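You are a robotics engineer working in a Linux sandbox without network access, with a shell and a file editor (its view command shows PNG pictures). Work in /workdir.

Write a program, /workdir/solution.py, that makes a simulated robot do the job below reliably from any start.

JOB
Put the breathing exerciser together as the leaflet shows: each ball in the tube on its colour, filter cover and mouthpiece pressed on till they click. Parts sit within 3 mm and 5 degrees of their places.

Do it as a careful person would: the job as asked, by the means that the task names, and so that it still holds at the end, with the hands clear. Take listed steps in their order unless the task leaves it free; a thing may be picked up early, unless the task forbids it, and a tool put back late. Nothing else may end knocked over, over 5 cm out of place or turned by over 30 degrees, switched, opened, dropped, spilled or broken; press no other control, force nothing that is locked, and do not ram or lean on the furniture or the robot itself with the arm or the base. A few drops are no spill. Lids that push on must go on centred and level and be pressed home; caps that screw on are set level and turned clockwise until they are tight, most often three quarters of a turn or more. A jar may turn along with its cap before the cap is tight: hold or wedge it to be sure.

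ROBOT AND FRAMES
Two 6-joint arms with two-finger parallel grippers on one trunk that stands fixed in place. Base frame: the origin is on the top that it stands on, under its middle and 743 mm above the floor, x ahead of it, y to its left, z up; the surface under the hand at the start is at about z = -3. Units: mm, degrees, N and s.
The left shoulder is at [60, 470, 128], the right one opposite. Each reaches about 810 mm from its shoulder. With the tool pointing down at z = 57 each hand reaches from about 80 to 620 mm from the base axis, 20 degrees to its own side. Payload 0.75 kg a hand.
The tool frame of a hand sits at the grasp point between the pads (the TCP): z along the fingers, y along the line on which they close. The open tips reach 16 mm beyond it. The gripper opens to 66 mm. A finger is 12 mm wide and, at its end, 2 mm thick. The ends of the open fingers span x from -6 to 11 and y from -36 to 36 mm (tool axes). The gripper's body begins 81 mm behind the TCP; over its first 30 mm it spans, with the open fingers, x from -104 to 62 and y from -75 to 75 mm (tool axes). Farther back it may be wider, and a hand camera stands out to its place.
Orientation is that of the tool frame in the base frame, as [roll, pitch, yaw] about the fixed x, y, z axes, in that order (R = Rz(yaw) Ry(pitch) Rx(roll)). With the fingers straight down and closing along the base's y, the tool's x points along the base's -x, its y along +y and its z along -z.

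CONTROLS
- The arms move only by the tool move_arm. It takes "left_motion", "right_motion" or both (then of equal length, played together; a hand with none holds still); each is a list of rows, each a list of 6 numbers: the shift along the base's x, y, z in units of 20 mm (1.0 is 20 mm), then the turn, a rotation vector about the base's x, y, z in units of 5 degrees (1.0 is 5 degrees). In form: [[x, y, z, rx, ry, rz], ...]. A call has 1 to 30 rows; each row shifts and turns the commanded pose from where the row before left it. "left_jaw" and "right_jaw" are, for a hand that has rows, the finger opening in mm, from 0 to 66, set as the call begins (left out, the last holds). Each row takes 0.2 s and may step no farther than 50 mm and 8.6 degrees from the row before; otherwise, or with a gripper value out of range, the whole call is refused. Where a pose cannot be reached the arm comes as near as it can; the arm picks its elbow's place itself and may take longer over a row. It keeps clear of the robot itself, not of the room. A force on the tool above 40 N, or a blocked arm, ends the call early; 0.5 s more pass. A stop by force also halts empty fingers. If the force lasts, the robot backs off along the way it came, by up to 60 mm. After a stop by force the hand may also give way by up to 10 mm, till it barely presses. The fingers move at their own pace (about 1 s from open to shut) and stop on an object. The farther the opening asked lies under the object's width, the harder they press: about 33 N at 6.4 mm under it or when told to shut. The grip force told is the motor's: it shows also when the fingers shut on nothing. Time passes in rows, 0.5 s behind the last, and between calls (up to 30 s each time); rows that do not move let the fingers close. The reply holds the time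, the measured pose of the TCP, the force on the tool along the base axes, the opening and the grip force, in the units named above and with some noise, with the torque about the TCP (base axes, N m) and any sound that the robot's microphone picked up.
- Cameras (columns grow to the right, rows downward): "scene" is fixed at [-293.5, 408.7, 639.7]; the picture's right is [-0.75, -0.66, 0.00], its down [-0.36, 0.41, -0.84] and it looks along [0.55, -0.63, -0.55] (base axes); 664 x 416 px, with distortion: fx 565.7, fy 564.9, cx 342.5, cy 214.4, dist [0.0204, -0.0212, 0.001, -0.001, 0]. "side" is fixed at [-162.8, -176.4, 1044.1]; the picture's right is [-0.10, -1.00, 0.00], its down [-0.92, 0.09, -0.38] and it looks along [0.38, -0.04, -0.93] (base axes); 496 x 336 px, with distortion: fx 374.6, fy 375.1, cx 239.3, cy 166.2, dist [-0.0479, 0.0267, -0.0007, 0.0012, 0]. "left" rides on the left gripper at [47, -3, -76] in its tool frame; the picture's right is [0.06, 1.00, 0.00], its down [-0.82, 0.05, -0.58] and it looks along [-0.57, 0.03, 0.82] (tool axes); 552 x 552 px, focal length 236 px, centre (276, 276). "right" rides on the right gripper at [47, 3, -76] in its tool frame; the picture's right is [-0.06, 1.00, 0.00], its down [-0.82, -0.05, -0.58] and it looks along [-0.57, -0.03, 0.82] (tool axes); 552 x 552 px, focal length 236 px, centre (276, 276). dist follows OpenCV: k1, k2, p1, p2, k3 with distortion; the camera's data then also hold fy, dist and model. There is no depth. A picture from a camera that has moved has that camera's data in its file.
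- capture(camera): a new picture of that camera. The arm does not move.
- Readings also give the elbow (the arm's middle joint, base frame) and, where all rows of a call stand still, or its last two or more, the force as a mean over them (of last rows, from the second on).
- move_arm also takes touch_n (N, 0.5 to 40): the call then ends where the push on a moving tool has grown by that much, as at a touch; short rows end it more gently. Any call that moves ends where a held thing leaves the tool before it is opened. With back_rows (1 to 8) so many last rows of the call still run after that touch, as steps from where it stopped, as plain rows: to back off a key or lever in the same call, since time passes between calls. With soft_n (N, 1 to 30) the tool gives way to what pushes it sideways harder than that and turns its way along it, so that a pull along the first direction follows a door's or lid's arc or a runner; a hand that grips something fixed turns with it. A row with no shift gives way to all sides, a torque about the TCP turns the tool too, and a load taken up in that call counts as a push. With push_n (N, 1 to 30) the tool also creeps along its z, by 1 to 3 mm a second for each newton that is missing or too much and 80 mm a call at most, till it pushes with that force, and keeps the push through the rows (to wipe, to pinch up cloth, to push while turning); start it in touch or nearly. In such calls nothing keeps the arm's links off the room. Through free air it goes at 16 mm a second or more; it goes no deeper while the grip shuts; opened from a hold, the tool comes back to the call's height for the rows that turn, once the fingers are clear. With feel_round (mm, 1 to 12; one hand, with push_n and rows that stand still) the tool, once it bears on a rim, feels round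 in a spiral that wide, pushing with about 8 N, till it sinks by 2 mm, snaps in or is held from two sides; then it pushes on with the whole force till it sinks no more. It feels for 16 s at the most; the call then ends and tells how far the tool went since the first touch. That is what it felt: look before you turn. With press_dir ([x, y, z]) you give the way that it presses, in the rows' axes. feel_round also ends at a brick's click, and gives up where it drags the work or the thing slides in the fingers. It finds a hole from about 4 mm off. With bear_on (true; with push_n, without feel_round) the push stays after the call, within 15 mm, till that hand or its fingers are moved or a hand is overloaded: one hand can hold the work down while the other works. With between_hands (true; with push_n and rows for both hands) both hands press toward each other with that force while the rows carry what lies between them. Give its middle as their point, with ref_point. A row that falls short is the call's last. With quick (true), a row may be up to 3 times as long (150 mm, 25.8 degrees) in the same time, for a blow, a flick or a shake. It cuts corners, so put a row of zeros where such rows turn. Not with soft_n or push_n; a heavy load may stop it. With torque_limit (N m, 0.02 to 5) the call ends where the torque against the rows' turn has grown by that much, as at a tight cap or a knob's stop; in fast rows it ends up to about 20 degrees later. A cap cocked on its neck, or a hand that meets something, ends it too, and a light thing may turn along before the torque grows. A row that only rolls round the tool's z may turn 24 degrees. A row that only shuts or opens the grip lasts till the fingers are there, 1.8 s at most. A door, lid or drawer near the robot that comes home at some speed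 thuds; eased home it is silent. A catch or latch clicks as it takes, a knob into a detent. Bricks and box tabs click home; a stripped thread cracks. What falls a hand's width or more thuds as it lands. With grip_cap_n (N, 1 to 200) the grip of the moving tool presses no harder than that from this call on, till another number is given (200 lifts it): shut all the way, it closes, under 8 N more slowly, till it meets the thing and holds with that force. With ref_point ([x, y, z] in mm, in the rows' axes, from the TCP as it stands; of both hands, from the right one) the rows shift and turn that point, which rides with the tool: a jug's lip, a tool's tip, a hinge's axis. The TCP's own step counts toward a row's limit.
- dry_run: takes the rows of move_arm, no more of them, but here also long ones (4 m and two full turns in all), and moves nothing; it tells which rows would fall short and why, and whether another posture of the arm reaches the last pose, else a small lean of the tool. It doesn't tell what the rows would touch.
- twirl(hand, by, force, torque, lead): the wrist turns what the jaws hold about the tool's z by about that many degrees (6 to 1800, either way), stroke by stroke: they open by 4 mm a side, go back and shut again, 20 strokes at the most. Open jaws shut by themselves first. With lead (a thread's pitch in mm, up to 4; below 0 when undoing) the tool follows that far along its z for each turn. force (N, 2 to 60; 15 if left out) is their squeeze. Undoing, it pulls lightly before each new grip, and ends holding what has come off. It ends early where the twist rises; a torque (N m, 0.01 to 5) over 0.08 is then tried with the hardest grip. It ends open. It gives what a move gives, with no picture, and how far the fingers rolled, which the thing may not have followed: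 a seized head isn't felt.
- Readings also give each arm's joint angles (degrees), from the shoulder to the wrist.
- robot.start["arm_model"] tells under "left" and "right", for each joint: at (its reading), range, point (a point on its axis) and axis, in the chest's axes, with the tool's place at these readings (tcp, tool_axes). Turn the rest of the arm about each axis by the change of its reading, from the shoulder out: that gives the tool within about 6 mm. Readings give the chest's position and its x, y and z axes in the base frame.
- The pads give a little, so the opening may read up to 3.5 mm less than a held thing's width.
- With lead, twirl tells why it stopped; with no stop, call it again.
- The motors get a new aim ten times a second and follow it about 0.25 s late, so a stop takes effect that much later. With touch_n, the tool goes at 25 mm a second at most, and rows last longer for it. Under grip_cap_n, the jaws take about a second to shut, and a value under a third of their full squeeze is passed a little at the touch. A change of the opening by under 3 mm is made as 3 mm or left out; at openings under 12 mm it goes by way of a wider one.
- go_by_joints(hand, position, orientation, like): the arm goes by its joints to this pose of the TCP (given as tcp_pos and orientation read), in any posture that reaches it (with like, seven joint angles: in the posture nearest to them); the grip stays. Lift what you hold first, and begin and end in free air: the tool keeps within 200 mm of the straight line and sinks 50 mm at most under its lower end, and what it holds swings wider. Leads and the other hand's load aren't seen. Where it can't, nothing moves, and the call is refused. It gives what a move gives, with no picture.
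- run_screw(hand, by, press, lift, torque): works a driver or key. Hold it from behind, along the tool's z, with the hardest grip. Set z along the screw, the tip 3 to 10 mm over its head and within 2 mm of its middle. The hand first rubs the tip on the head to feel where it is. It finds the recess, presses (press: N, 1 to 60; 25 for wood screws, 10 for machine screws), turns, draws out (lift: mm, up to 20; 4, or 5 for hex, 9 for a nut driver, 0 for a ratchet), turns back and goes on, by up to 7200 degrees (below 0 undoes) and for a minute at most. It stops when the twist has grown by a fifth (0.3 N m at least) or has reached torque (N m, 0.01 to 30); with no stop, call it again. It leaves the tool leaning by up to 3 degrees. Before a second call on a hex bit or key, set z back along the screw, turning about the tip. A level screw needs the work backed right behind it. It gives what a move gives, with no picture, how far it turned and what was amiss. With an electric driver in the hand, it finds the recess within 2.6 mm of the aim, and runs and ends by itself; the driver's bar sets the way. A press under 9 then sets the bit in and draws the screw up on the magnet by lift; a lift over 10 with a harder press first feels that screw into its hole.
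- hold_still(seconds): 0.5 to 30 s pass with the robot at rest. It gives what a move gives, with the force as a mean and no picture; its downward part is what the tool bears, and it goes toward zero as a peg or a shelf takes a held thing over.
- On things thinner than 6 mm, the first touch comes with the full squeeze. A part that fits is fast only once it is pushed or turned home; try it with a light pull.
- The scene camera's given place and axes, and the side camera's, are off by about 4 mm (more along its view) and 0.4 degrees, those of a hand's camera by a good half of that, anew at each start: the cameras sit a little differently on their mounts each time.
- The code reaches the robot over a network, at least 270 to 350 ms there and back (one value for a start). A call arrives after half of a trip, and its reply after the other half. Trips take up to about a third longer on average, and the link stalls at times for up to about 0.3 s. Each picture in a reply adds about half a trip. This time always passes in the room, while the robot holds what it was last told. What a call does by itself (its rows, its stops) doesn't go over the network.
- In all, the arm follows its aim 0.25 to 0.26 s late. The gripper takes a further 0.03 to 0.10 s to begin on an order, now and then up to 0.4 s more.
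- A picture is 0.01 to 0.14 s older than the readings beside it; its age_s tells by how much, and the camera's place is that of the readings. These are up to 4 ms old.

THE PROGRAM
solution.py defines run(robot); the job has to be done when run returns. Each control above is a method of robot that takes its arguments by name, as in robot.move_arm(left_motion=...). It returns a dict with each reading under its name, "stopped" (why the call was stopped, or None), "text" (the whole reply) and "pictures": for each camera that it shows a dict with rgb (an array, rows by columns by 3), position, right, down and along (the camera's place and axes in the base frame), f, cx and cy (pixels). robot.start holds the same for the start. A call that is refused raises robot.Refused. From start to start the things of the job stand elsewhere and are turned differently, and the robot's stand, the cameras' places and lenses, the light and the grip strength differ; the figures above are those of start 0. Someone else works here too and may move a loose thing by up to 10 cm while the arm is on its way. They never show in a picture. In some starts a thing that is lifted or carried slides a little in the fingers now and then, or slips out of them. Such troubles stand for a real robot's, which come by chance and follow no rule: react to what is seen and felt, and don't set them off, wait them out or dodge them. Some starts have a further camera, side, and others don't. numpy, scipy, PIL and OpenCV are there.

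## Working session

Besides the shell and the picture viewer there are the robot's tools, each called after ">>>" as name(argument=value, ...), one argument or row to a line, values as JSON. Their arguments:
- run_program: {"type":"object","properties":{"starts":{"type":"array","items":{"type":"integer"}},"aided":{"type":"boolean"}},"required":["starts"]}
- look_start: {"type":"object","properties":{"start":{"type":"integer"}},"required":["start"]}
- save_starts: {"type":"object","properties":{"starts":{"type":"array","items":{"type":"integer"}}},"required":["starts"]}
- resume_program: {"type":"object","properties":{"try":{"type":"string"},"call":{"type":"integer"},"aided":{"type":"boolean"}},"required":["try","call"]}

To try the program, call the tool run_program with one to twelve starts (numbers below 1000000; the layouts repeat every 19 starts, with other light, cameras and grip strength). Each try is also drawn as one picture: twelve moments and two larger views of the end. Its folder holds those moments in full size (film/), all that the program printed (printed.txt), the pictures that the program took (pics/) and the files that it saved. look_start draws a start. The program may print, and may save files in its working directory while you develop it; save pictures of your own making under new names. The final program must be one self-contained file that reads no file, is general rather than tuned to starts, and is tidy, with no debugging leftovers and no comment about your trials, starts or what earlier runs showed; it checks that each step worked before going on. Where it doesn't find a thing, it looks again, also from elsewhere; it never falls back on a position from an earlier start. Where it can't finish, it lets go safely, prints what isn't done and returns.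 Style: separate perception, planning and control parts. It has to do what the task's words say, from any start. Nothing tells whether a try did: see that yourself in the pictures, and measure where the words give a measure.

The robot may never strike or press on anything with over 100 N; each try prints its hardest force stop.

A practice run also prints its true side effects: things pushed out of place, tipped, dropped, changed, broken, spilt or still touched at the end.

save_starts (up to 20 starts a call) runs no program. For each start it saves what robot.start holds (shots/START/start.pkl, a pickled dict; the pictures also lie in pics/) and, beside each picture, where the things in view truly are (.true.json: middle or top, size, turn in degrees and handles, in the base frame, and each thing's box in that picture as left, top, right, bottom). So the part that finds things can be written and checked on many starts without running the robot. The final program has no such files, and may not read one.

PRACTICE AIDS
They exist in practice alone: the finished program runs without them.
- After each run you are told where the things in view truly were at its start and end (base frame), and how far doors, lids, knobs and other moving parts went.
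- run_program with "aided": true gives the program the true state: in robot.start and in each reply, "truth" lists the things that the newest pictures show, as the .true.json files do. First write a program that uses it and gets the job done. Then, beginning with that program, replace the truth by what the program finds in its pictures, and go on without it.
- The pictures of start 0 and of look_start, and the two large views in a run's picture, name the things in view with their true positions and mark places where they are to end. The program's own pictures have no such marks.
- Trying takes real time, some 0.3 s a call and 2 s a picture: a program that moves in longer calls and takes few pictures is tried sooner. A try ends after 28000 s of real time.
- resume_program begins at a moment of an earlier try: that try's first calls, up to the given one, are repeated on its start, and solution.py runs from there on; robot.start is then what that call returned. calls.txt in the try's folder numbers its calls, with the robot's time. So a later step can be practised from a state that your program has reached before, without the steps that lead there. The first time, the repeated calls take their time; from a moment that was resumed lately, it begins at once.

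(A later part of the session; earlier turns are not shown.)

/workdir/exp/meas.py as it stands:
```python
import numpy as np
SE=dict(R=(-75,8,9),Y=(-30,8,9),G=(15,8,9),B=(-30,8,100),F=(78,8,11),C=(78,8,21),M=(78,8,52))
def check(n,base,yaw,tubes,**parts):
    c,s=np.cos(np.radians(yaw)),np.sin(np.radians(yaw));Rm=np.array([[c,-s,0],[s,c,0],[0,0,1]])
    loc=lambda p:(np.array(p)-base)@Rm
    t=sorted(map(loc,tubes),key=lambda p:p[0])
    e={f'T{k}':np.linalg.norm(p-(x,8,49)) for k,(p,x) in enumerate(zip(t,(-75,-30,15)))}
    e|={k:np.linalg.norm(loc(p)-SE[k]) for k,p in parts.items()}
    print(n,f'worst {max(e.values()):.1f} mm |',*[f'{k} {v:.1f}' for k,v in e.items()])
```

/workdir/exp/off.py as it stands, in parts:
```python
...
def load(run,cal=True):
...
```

View /workdir/tmp/a.png

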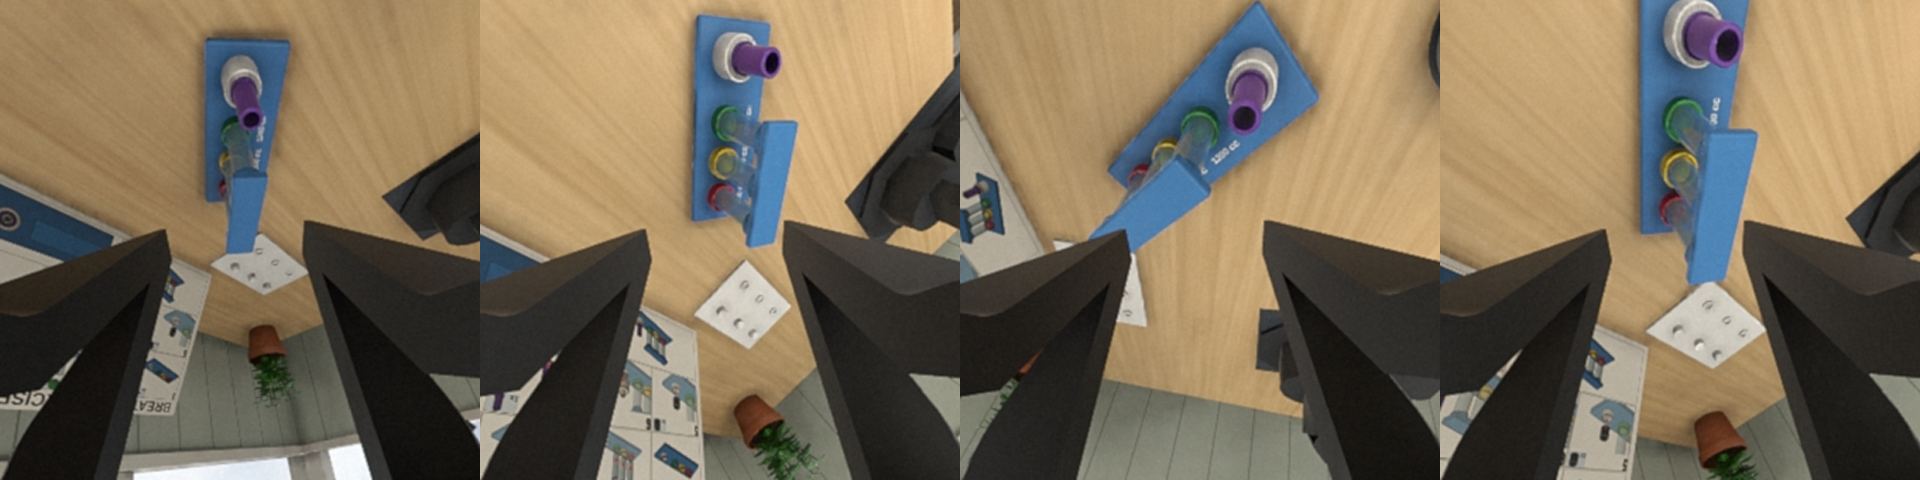

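```bash
cd /workdir && python - <<'E'
import glob,cv2,numpy as np,json
out=[]
for j in sorted(glob.glob('runs/032_start11405/pics/*.json')):
    d=json.load(open(j));p=np.array(d['position'])
    for n,c in dict(red=(303,122),yellow=(269,94),green=(235,65)).items():
        if np.hypot(*(p[:2]-c))<20 and p[2]<260 and 150<int(j.split('/')[-1][:3])<300:
            q=np.array([*c,21])-p;uv=d['f']*np.array([q@d['right'],q@d['down']])/(q@d['along'])+[d['cx'],d['cy']];u,v=uv.astype(int)
            im=cv2.getRectSubPix(cv2.imread(j[:-5]+'.png'),(200,200),(float(u),float(v)));im=cv2.resize(im,(400,400),interpolation=cv2.INTER_CUBIC);cv2.putText(im,j.split('/')[-1][:3]+' '+n,(5,20),0,.7,(255,0,255),2);out.append(im);print(j,n)
cv2.imwrite('tmp/a.png',np.hstack(out[:5]))
E
```

```text
runs/032_start11405/pics/164_left.json red
runs/032_start11405/pics/168_left.json red
runs/032_start11405/pics/192_left.json red
runs/032_start11405/pics/206_left.json red
runs/032_start11405/pics/209_left.json red
runs/032_start11405/pics/216_left.json yellow
runs/032_start11405/pics/230_left.json yellow
runs/032_start11405/pics/232_left.json yellow
runs/032_start11405/pics/241_left.json green
```

View /workdir/tmp/a.png

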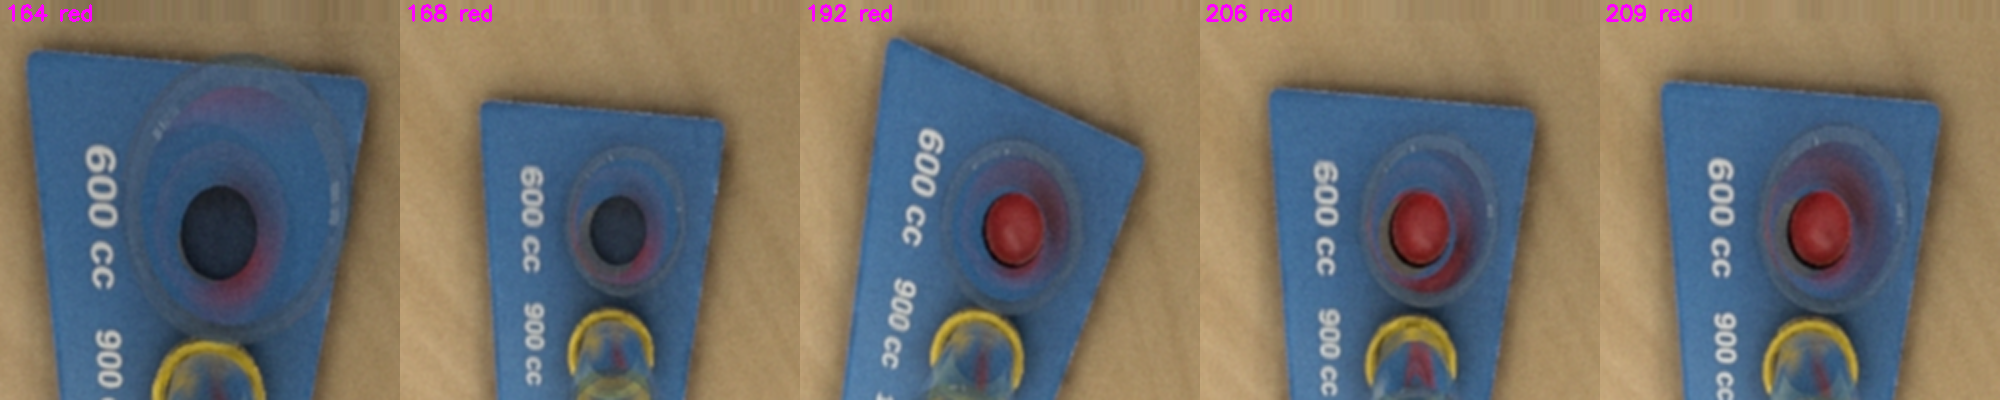

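>>> run_program(
  starts=[11410,11411,11412,11413,11414,11415,11416,11417,11418],
)

```text
start 11410: the program ran to its end; ended at 756 s after 485 calls; force stops 0; side effects: none; picture: runs/033_start11410/film.png
truly, at the start (base frame, mm): exerciser base middle [227.0, -48.0, 12.0], turned -88.0 degrees; clear tube middle [171.0, 254.0, 49.0], turned 114.0 degrees; red ball middle [225.0, 384.0, 9.0], turned 128.0 degrees; clear tube middle [412.0, 412.0, 49.0], turned 112.0 degrees; yellow ball middle [359.0, 35.0, 9.0], turned -44.0 degrees; clear tube middle [282.0, 75.0, 13.0], turned -177.0 degrees; green ball middle [431.0, 308.0, 9.0], turned -180.0 degrees; top bridge middle [172.0, -343.0, 10.0], turned -180.0 degrees; filter middle [420.0, -293.0, 11.0], turned 140.0 degrees; filter cover middle [324.0, -262.0, 21.0], turned -41.0 degrees; mouthpiece middle [403.0, -224.0, 12.0], turned 162.0 degrees; drying board middle [347.0, 236.0, 10.0], turned -88.0 degrees; exerciser leaflet middle [548.0, -19.0, 132.0], turned -89.0 degrees
truly, at the end (base frame, mm): exerciser base middle [228.0, -45.0, 12.0], turned -87.0 degrees; clear tube middle [233.0, 30.0, 61.0], turned 101.0 degrees; red ball middle [232.0, 31.0, 21.0], turned 27.0 degrees; clear tube middle [237.0, -59.0, 61.0], turned -83.0 degrees; yellow ball middle [235.0, -15.0, 21.0], turned -85.0 degrees; clear tube middle [235.0, -14.0, 61.0], turned -12.0 degrees; green ball middle [237.0, -61.0, 21.0], turned 95.0 degrees; top bridge middle [235.0, -14.0, 112.0], turned 93.0 degrees; filter middle [240.0, -122.0, 23.0], turned 148.0 degrees; filter cover middle [240.0, -122.0, 33.0], turned 70.0 degrees; mouthpiece middle [240.0, -122.0, 65.0], turned -48.0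 degrees; pot of basil middle [538.0, 532.0, 124.0], turned -76.0 degrees; drying board middle [347.0, 236.0, 10.0], turned -88.0 degrees
The exerciser is put together.

start 11411: the program ran to its end; ended at 697 s after 443 calls; force stops 0; side effects: none; picture: runs/033_start11411/film.png
truly, at the start (base frame, mm): exerciser base middle [272.0, -34.0, 13.0], turned -75.0 degrees; clear tube middle [288.0, 380.0, 50.0], turned -34.0 degrees; red ball middle [228.0, 139.0, 10.0], turned -160.0 degrees; clear tube middle [435.0, 308.0, 14.0], turned 104.0 degrees; yellow ball middle [142.0, -129.0, 10.0], turned 134.0 degrees; clear tube middle [157.0, 53.0, 50.0], turned -116.0 degrees; green ball middle [79.0, 88.0, 10.0], turned -170.0 degrees; top bridge middle [265.0, -202.0, 11.0], turned 9.0 degrees; filter middle [411.0, 11.0, 12.0], turned -79.0 degrees; filter cover middle [398.0, -95.0, 22.0], turned 64.0 degrees; mouthpiece middle [336.0, -344.0, 13.0], turned 141.0 degrees; exerciser leaflet middle [544.0, 22.0, 132.0], turned -80.0 degrees; drying board middle [310.0, 228.0, 11.0], turned -76.0 degrees
truly, at the end (base frame, mm): exerciser base middle [272.0, -34.0, 13.0], turned -75.0 degrees; clear tube middle [272.0, -3.0, 62.0], turned -94.0 degrees; red ball middle [261.0, 40.0, 22.0], turned -120.0 degrees; clear tube middle [283.0, -46.0, 62.0], turned 144.0 degrees; yellow ball middle [272.0, -4.0, 22.0], turned 165.0 degrees; clear tube middle [260.0, 41.0, 62.0], turned -93.0 degrees; green ball middle [285.0, -47.0, 22.0], turned -66.0 degrees; top bridge middle [272.0, -3.0, 113.0], turned 105.0 degrees; filter middle [300.0, -107.0, 24.0], turned -44.0 degrees; filter cover middle [299.0, -107.0, 34.0],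 turned 60.0 degrees; mouthpiece middle [300.0, -107.0, 66.0], turned -60.0 degrees; pot of basil middle [448.0, 553.0, 125.0], turned -68.0 degrees; drying board middle [310.0, 228.0, 11.0], turned -76.0 degrees
The exerciser is put together.

start 11412: the program ran to its end; ended at 699 s after 440 calls; force stops 0; side effects: none; picture: runs/033_start11412/film.png
truly, at the start (base frame, mm): exerciser base middle [222.0, -45.0, 11.0], turned -148.0 degrees; clear tube middle [298.0, 422.0, 48.0], turned 59.0 degrees; red ball middle [234.0, 284.0, 8.0], turned 105.0 degrees; clear tube middle [225.0, 84.0, 48.0], turned -59.0 degrees; yellow ball middle [465.0, 212.0, 8.0], turned 83.0 degrees; clear tube middle [261.0, 168.0, 48.0], turned 77.0 degrees; green ball middle [439.0, -12.0, 8.0], turned 140.0 degrees; top bridge middle [351.0, -148.0, 9.0], turned -152.0 degrees; filter middle [448.0, -103.0, 10.0], turned -28.0 degrees; filter cover middle [296.0, -355.0, 20.0], turned 22.0 degrees; mouthpiece middle [441.0, -383.0, 11.0], turned -161.0 degrees; drying board middle [355.0, 250.0, 9.0], turned -76.0 degrees; exerciser leaflet middle [595.0, -48.0, 130.0], turned -76.0 degrees
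truly, at the end (base frame, mm): exerciser base middle [223.0, -49.0, 11.0], turned -148.0 degrees; clear tube middle [253.0, -40.0, 60.0], turned -57.0 degrees; red ball middle [291.0, -14.0, 20.0], turned 1.0 degrees; clear tube middle [291.0, -15.0, 60.0], turned -36.0 degrees; yellow ball middle [253.0, -41.0, 20.0], turned -34.0 degrees; clear tube middle [215.0, -64.0, 60.0], turned 77.0 degrees; green ball middle [215.0, -63.0, 20.0], turned 117.0 degrees; top bridge middle [253.0, -39.0, 111.0], turned -148.0 degrees; filter middle [162.0, -97.0, 22.0], turned -33.0 degrees; filter cover middle [162.0, -98.0, 32.0], turned -18.0 degrees; mouthpiece middle [163.0, -97.0, 64.0], turned -132.0 degrees; pot of basil middle [477.0, 581.0, 123.0], turned -64.0 degrees; drying board middle [355.0, 250.0, 9.0], turned -76.0 degrees
The exerciser is put together.

start 11413: the program ran to its end; ended at 764 s after 481 calls; force stops 0; side effects: none; picture: runs/033_start11413/film.png
truly, at the start (base frame, mm): exerciser base middle [258.0, -107.0, 5.0], turned 149.0 degrees; clear tube middle [386.0, 41.0, 6.0], turned 165.0 degrees; red ball middle [520.0, 342.0, 2.0], turned 111.0 degrees; clear tube middle [451.0, 27.0, 42.0], turned 44.0 degrees; yellow ball middle [505.0, 63.0, 2.0], turned 71.0 degrees; clear tube middle [240.0, 85.0, 42.0], turned -26.0 degrees; green ball middle [340.0, 153.0, 2.0], turned 124.0 degrees; top bridge middle [419.0, -285.0, 3.0], turned 5.0 degrees; filter middle [446.0, -331.0, 4.0], turned 102.0 degrees; filter cover middle [457.0, -114.0, 14.0], turned -99.0 degrees; mouthpiece middle [389.0, -480.0, 5.0], turned 158.0 degrees; drying board middle [440.0, 199.0, 3.0], turned -85.0 degrees; exerciser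 leaflet middle [655.0, -59.0, 125.0], turned -87.0 degrees
truly, at the end (base frame, mm): exerciser base middle [258.0, -107.0, 5.0], turned 149.0 degrees; clear tube middle [280.0, -129.0, 54.0], turned 164.0 degrees; red ball middle [319.0, -151.0, 14.0], turned 131.0 degrees; clear tube middle [241.0, -106.0, 54.0], turned 15.0 degrees; yellow ball middle [280.0, -129.0, 14.0], turned 83.0 degrees; clear tube middle [319.0, -152.0, 54.0], turned -53.0 degrees; green ball middle [240.0, -106.0, 14.0], turned 64.0 degrees; top bridge middle [280.0, -129.0, 105.0], turned -30.0 degrees; filter middle [188.0, -74.0, 16.0], turned 63.0 degrees; filter cover middle [187.0, -74.0, 27.0], turned -152.0 degrees; mouthpiece middle [187.0, -74.0, 58.0], turned -154.0 degrees; pot of basil middle [616.0, 504.0, 117.0], turned -73.0 degrees; drying board middle [440.0, 199.0, 3.0], turned -85.0 degrees
Looking again: the filter isn't where it was.
The exerciser is put together.

start 11414: the program ran to its end; ended at 660 s after 427 calls; force stops 0; side effects: none; picture: runs/033_start11414/film.png
truly, at the start (base frame, mm): exerciser base middle [177.0, -57.0, 5.0], turned -172.0 degrees; clear tube middle [370.0, -57.0, 42.0], turned 125.0 degrees; red ball middle [562.0, 198.0, 2.0], turned 2.0 degrees; clear tube middle [358.0, 338.0, 42.0], turned 108.0 degrees; yellow ball middle [224.0, 228.0, 2.0], turned -34.0 degrees; clear tube middle [424.0, 349.0, 42.0], turned 29.0 degrees; green ball middle [418.0, 6.0, 2.0], turned -57.0 degrees; top bridge middle [352.0, -371.0, 3.0], turned -8.0 degrees; filter middle [440.0, -80.0, 4.0], turned -152.0 degrees; filter cover middle [312.0, -215.0, 14.0], turned -7.0 degrees; mouthpiece middle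 [340.0, -501.0, 5.0], turned -3.0 degrees; drying board middle [423.0, 165.0, 3.0], turned -94.0 degrees; exerciser leaflet middle [609.0, -84.0, 125.0], turned -94.0 degrees
truly, at the end (base frame, mm): exerciser base middle [177.0, -56.0, 5.0], turned -172.0 degrees; clear tube middle [252.0, -54.0, 54.0], turned 132.0 degrees; red ball middle [251.0, -54.0, 14.0], turned -67.0 degrees; clear tube middle [163.0, -66.0, 54.0], turned 26.0 degrees; yellow ball middle [209.0, -61.0, 14.0], turned 4.0 degrees; clear tube middle [208.0, -60.0, 54.0], turned 59.0 degrees; green ball middle [163.0, -67.0, 14.0], turned -110.0 degrees; top bridge middle [208.0, -60.0, 105.0], turned 8.0 degrees; filter middle [101.0, -74.0, 16.0], turned -151.0 degrees; filter cover middle [101.0, -75.0, 27.0], turned -87.0 degrees; mouthpiece middle [100.0, -75.0, 59.0], turned -116.0 degrees
The exerciser is put together.

start 11415: the program ran to its end; ended at 655 s after 436 calls; force stops 0; side effects: none; picture: runs/033_start11415/film.png
truly, at the start (base frame, mm): exerciser base middle [217.0, -51.0, 7.0], turned -149.0 degrees; clear tube middle [545.0, 157.0, 44.0], turned 61.0 degrees; red ball middle [366.0, -228.0, 4.0], turned -22.0 degrees; clear tube middle [237.0, 110.0, 44.0], turned -49.0 degrees; yellow ball middle [423.0, -21.0, 4.0], turned 159.0 degrees; clear tube middle [399.0, 267.0, 44.0], turned -82.0 degrees; green ball middle [539.0, 209.0, 4.0], turned -34.0 degrees; top bridge middle [379.0, -439.0, 5.0], turned -113.0 degrees; filter middle [369.0, -122.0, 6.0], turned -153.0 degrees; filter cover middle [113.0, -290.0, 16.0], turned -152.0 degrees; mouthpiece middle [268.0, -203.0, 7.0], turned 87.0 degrees; drying board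 middle [411.0, 114.0, 5.0], turned -88.0 degrees; exerciser leaflet middle [617.0, -130.0, 126.0], turned -88.0 degrees; pot of basil middle [603.0, 409.0, 119.0], turned -76.0 degrees
truly, at the end (base frame, mm): exerciser base middle [217.0, -52.0, 7.0], turned -149.0 degrees; clear tube middle [247.0, -44.0, 56.0], turned -50.0 degrees; red ball middle [287.0, -21.0, 16.0], turned -37.0 degrees; clear tube middle [208.0, -67.0, 56.0], turned -45.0 degrees; yellow ball middle [247.0, -45.0, 16.0], turned 101.0 degrees; clear tube middle [286.0, -21.0, 56.0], turned -114.0 degrees; green ball middle [209.0, -68.0, 16.0], turned -109.0 degrees; top bridge middle [247.0, -44.0, 107.0], turned -150.0 degrees; filter middle [154.0, -98.0, 18.0], turned -169.0 degrees; filter cover middle [154.0, -99.0, 28.0], turned -37.0 degrees; mouthpiece middle [155.0, -99.0, 60.0], turned -148.0 degrees; pot of basil middle [603.0, 409.0, 119.0], turned -76.0 degrees
The exerciser is put together.

start 11416: the program ran to its end; ended at 733 s after 468 calls; force stops 0; side effects: none; picture: runs/033_start11416/film.png
truly, at the start (base frame, mm): exerciser base middle [254.0, 40.0, 8.0], turned -180.0 degrees; clear tube middle [539.0, 403.0, 9.0], turned 166.0 degrees; red ball middle [491.0, 96.0, 5.0], turned 0.0 degrees; clear tube middle [298.0, 281.0, 45.0], turned -49.0 degrees; yellow ball middle [378.0, 119.0, 5.0], turned 121.0 degrees; clear tube middle [355.0, 280.0, 45.0], turned 122.0 degrees; green ball middle [342.0, 162.0, 5.0], turned 12.0 degrees; top bridge middle [270.0, -342.0, 6.0], turned 135.0 degrees; filter middle [262.0, -229.0, 7.0], turned -48.0 degrees; filter cover middle [106.0, -55.0, 17.0], turned 31.0 degrees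; mouthpiece middle [347.0, -110.0, 9.0], turned -118.0 degrees; drying board middle [494.0, 251.0, 6.0], turned -104.0 degrees; exerciser leaflet middle [646.0, 60.0, 128.0], turned -103.0 degrees
truly, at the end (base frame, mm): exerciser base middle [255.0, 39.0, 8.0], turned -180.0 degrees; clear tube middle [285.0, 31.0, 57.0], turned -149.0 degrees; red ball middle [328.0, 32.0, 17.0], turned 60.0 degrees; clear tube middle [329.0, 32.0, 57.0], turned -58.0 degrees; yellow ball middle [284.0, 31.0, 17.0], turned 98.0 degrees; clear tube middle [240.0, 31.0, 57.0], turned 67.0 degrees; green ball middle [239.0, 31.0, 17.0], turned 56.0 degrees; top bridge middle [285.0, 32.0, 108.0], turned 1.0 degrees; filter middle [177.0, 31.0, 19.0], turned -88.0 degrees; filter cover middle [177.0, 30.0, 30.0], turned 155.0 degrees; mouthpiece middle [176.0, 30.0, 61.0], turned -120.0 degrees; drying board middle [494.0, 251.0, 6.0], turned -104.0 degrees
The exerciser is put together.

start 11417: the program ran to its end; ended at 680 s after 447 calls; force stops 0; side effects: none; picture: runs/033_start11417/film.png
truly, at the start (base frame, mm): exerciser base middle [212.0, -194.0, 9.0], turned -101.0 degrees; clear tube middle [331.0, -120.0, 46.0], turned -177.0 degrees; red ball middle [535.0, 154.0, 6.0], turned -112.0 degrees; clear tube middle [393.0, 76.0, 54.0], turned 161.0 degrees; yellow ball middle [454.0, -221.0, 6.0], turned -84.0 degrees; clear tube middle [174.0, -42.0, 46.0], turned -8.0 degrees; green ball middle [340.0, -61.0, 6.0], turned 11.0 degrees; top bridge middle [443.0, -445.0, 7.0], turned 50.0 degrees; filter middle [385.0, -103.0, 8.0], turned -27.0 degrees; filter cover middle [215.0, -389.0, 18.0], turned -10.0 degrees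; mouthpiece middle [376.0, -319.0, 9.0], turned 113.0 degrees; drying board middle [371.0, 147.0, 7.0], turned -78.0 degrees; exerciser leaflet middle [596.0, -117.0, 128.0], turned -87.0 degrees
truly, at the end (base frame, mm): exerciser base middle [212.0, -194.0, 9.0], turned -101.0 degrees; clear tube middle [234.0, -121.0, 58.0], turned -158.0 degrees; red ball middle [234.0, -122.0, 18.0], turned 174.0 degrees; clear tube middle [225.0, -166.0, 58.0], turned 180.0 degrees; yellow ball middle [225.0, -166.0, 18.0], turned -69.0 degrees; clear tube middle [217.0, -210.0, 58.0], turned -18.0 degrees; green ball middle [217.0, -210.0, 18.0], turned 35.0 degrees; top bridge middle [226.0, -165.0, 109.0], turned 79.0 degrees; filter middle [205.0, -272.0, 20.0], turned -12.0 degrees; filter cover middle [204.0, -272.0, 30.0], turned -70.0 degrees; mouthpiece middle [204.0, -272.0, 62.0], turned -57.0 degrees; pot of basil middle [573.0, 423.0, 121.0], turned -75.0 degrees
Looking again: the filter isn't where it was.
The exerciser is put together.

start 11418: the program ran to its end; ended at 723 s after 495 calls; force stops 0; side effects: none; picture: runs/033_start11418/film.png
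truly, at the start (base frame, mm): exerciser base middle [187.0, -12.0, 11.0], turned -131.0 degrees; clear tube middle [231.0, 314.0, 48.0], turned 107.0 degrees; red ball middle [472.0, -3.0, 8.0], turned -58.0 degrees; clear tube middle [354.0, 418.0, 48.0], turned 158.0 degrees; yellow ball middle [376.0, 282.0, 16.0], turned -59.0 degrees; clear tube middle [603.0, 320.0, 48.0], turned -15.0 degrees; green ball middle [537.0, 285.0, 8.0], turned -46.0 degrees; top bridge middle [521.0, -309.0, 9.0], turned 37.0 degrees; filter middle [343.0, 48.0, 10.0], turned 116.0 degrees; filter cover middle [359.0, -11.0, 20.0], turned 53.0 degrees; mouthpiece middle [376.0, -220.0, 11.0], turned 167.0 degrees; drying board middle [408.0, 247.0, 9.0], turned -88.0 degrees; exerciser leaflet middle [642.0, 16.0, 131.0], turned -87.0 degrees
truly, at the end (base frame, mm): exerciser base middle [188.0, -14.0, 11.0], turned -130.0 degrees; clear tube middle [185.0, -31.0, 60.0], turned 63.0 degrees; red ball middle [244.0, 38.0, 20.0], turned -143.0 degrees; clear tube middle [243.0, 38.0, 60.0], turned 102.0 degrees; yellow ball middle [215.0, 3.0, 20.0], turned -130.0 degrees; clear tube middle [214.0, 3.0, 60.0], turned -131.0 degrees; green ball middle [185.0, -30.0, 20.0], turned -80.0 degrees; top bridge middle [214.0, 4.0, 111.0], turned 50.0 degrees; filter middle [144.0, -79.0, 22.0], turned 64.0 degrees; filter cover middle [144.0, -79.0, 33.0], turned 28.0 degrees; mouthpiece middle [144.0, -79.0, 65.0], turned -120.0 degrees; drying board middle [408.0, 247.0, 9.0], turned -88.0 degrees; pot of basil middle [618.0, 556.0, 123.0], turned -75.0 degrees
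The exerciser is put together.
```

```bash
cd /workdir && cmp solution.py tmp/final_a.py && cmp solution.py runs/033_start11418/solution.py && echo "same file"; cat > tmp/m33.py <<'E'
exec(open('exp/meas.py').read())
check(11410,(228,-45,12),-87,[(233,30,61),(237,-59,61),(235,-14,61)],R=(232,31,21),Y=(235,-15,21),G=(237,-61,21),B=(235,-14,112),F=(240,-122,23),C=(240,-122,33),M=(240,-122,65))
check(11411,(272,-34,13),-75,[(272,-3,62),(283,-46,62),(260,41,62)],R=(261,40,22),Y=(272,-4,22),G=(285,-47,22),B=(272,-3,113),F=(300,-107,24),C=(299,-107,34),M=(300,-107,66))
check(11412,(223,-49,11),-148,[(253,-40,60),(291,-15,60),(215,-64,60)],R=(291,-14,20),Y=(253,-41,20),G=(215,-63,20),B=(253,-39,111),F=(162,-97,22),C=(162,-98,32),M=(163,-97,64))
check(11413,(258,-107,5),149,[(280,-129,54),(241,-106,54),(319,-152,54)],R=(319,-151,14),Y=(280,-129,14),G=(240,-106,14),B=(280,-129,105),F=(188,-74,16),C=(187,-74,27),M=(187,-74,58))
check(11414,(177,-56,5),-172,[(252,-54,54),(163,-66,54),(208,-60,54)],R=(251,-54,14),Y=(209,-61,14),G=(163,-67,14),B=(208,-60,105),F=(101,-74,16),C=(101,-75,27),M=(100,-75,59))
check(11415,(217,-52,7),-149,[(247,-44,56),(208,-67,56),(286,-21,56)],R=(287,-21,16),Y=(247,-45,16),G=(209,-68,16),B=(247,-44,107),F=(154,-98,18),C=(154,-99,28),M=(155,-99,60))
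check(11416,(255,39,8),-180,[(285,31,57),(329,32,57),(240,31,57)],R=(328,32,17),Y=(284,31,17),G=(239,31,17),B=(285,32,108),F=(177,31,19),C=(177,30,30),M=(176,30,61))
check(11417,(212,-194,9),-101,[(234,-121,58),(225,-166,58),(217,-210,58)],R=(234,-122,18),Y=(225,-166,18),G=(217,-210,18),B=(226,-165,109),F=(205,-272,20),C=(204,-272,30),M=(204,-272,62))
check(11418,(188,-14,11),-130,[(185,-31,60),(243,38,60),(214,3,60)],R=(244,38,20),Y=(215,3,20),G=(185,-30,20),B=(214,4,111),F=(144,-79,22),C=(144,-79,33),M=(144,-79,65))
E
python tmp/m33.py; cat runs/03[23]*/printed.txt | sort | uniq -c; cat exp/chk.py; cat exp/snaps.py
```

```text
same file
11410 worst 1.5 mm | T0 1.0 T1 0.9 T2 0.6 R 0.7 Y 0.7 G 1.5 B 0.9 F 0.5 C 0.5 M 1.1
11411 worst 1.5 mm | T0 0.6 T1 0.1 T2 0.7 R 0.9 Y 1.0 G 1.5 B 0.1 F 0.3 C 1.0 M 1.0
11412 worst 2.2 mm | T0 1.1 T1 0.3 T2 0.6 R 2.0 Y 1.2 G 0.9 B 0.9 F 0.9 C 1.3 M 2.2
11413 worst 1.7 mm | T0 1.0 T1 0.5 T2 0.1 R 1.7 Y 0.5 G 1.0 B 0.5 F 1.0 C 1.0 M 1.0
11414 worst 2.2 mm | T0 0.6 T1 0.3 T2 0.3 R 1.5 Y 1.7 G 1.0 B 0.3 F 0.8 C 1.0 M 2.2
11415 worst 1.8 mm | T0 1.0 T1 0.6 T2 0.5 R 1.8 Y 1.6 G 1.6 B 0.6 F 1.1 C 0.3 M 1.2
11416 worst 2.2 mm | T0 1.4 T1 0.0 T2 0.0 R 2.2 Y 1.0 G 1.0 B 1.0 F 0.0 C 1.4 M 1.7
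11417 worst 1.4 mm | T0 0.9 T1 0.6 T2 0.3 R 0.2 Y 0.6 G 0.3 B 1.2 F 0.1 C 1.0 M 1.4
11418 worst 2.0 mm | T0 0.7 T1 1.0 T2 0.6 R 1.7 Y 1.8 G 0.8 B 0.6 F 0.1 C 1.0 M 2.0
      2 Looking again: the filter isn't where it was.
      1 Looking again: the tube slipped out.
     19 The exerciser is put together.
# end check from aided logs
import pickle,numpy as np,glob,sys,re
for f in sorted(glob.glob(f'/workdir/runs/{sys.argv[1]}*/dev.txt')):
    s=open(f).read();print(f.split('/')[3],'retries',[m for m in re.findall(r'PUSH (\S+).* False',s)].__len__(),'homeF',s.count('HOME')-len(re.findall('HOME.*True',s)),'ballF',s.count('BALL False'),'ledge',s.count('gap 0 '),'picks',s.count('PICK'))
import pickle,numpy as np,glob,sys
from scipy.spatial.transform import Rotation as R
for pat in sys.argv[1:]:
  for f in sorted(glob.glob(f'/workdir/runs/{pat}*/log.pkl')):
    L=[x for x in pickle.load(open(f,'rb')) if isinstance(x,tuple) and x[0]=='move_arm'];o=[]
    for i,(n,k,r) in enumerate(L):
        if 'snap' in str(r.get('heard')):
            h='left' if 'left_motion' in k else 'right'
            t=np.degrees(np.arccos(-R.from_euler('xyz',r[h+'_orientation'],degrees=True).as_matrix()[2,2]))
            o.append(f"t{t:.0f} g{r[h+'_finger_gap']:.0f} F{L[i-1][2][h+'_wrist_force'][2]:.0f}>{r[h+'_wrist_force'][2]:.0f} dz{r[h+'_tcp_pos'][2]-L[i-1][2][h+'_tcp_pos'][2]:.1f}")
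    print(f.split('/')[3],' | '.join(o))
```

View /workdir/runs/033_start11413/film.png

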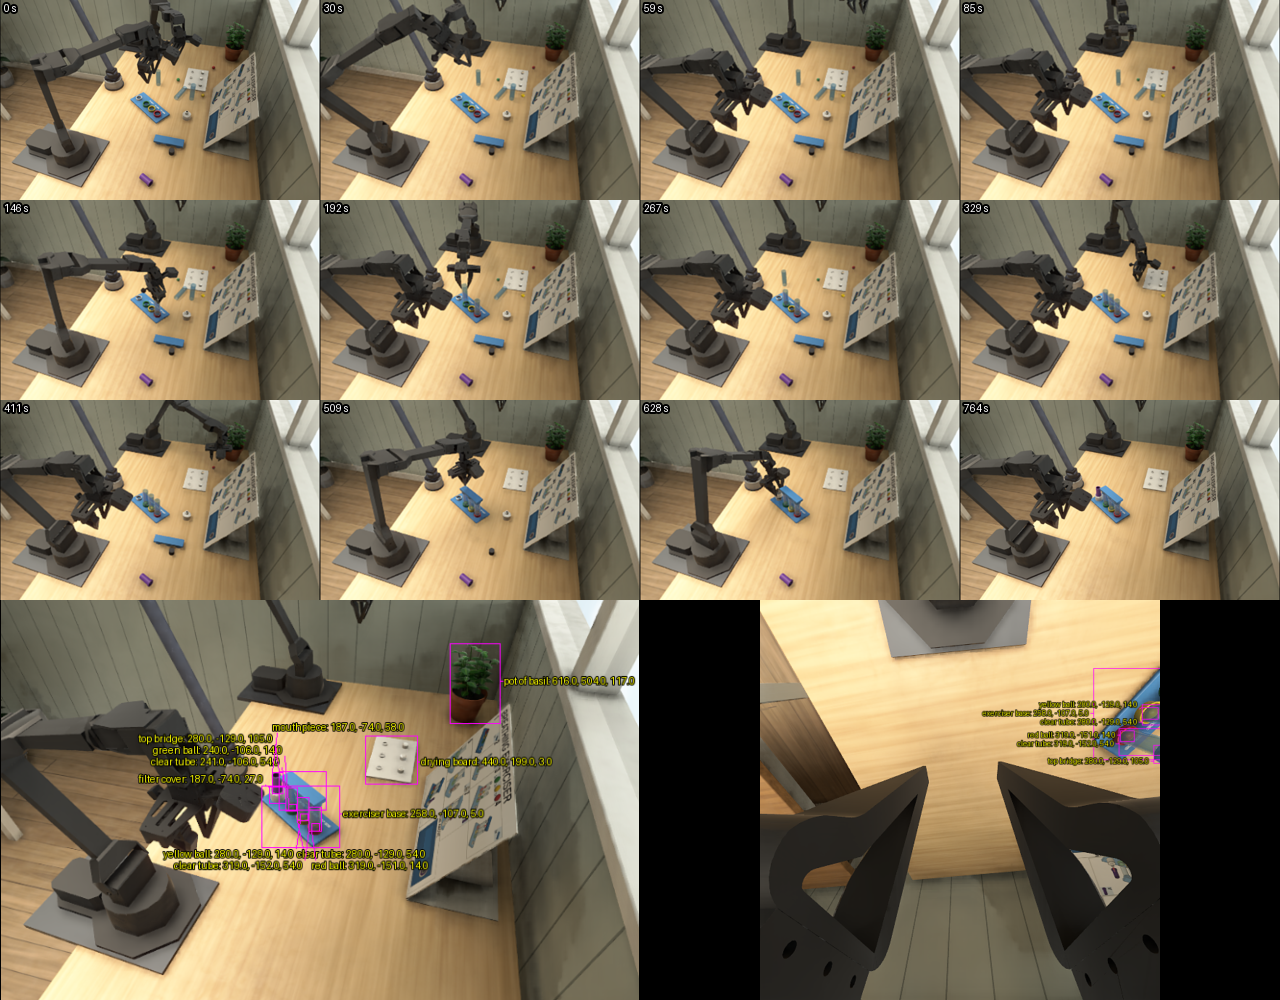

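View /workdir/runs/033_start11417/film.png

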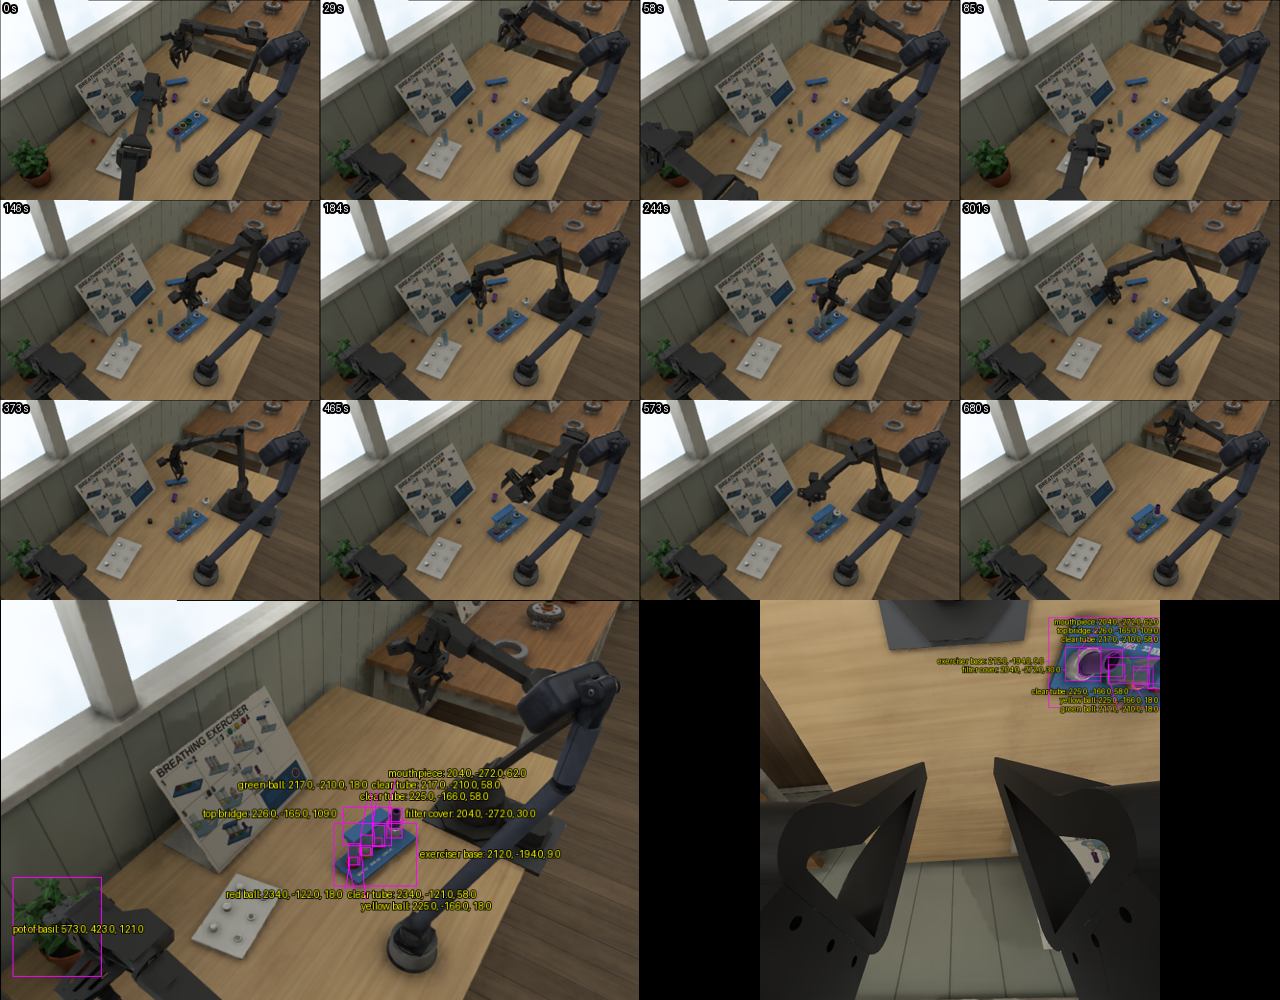

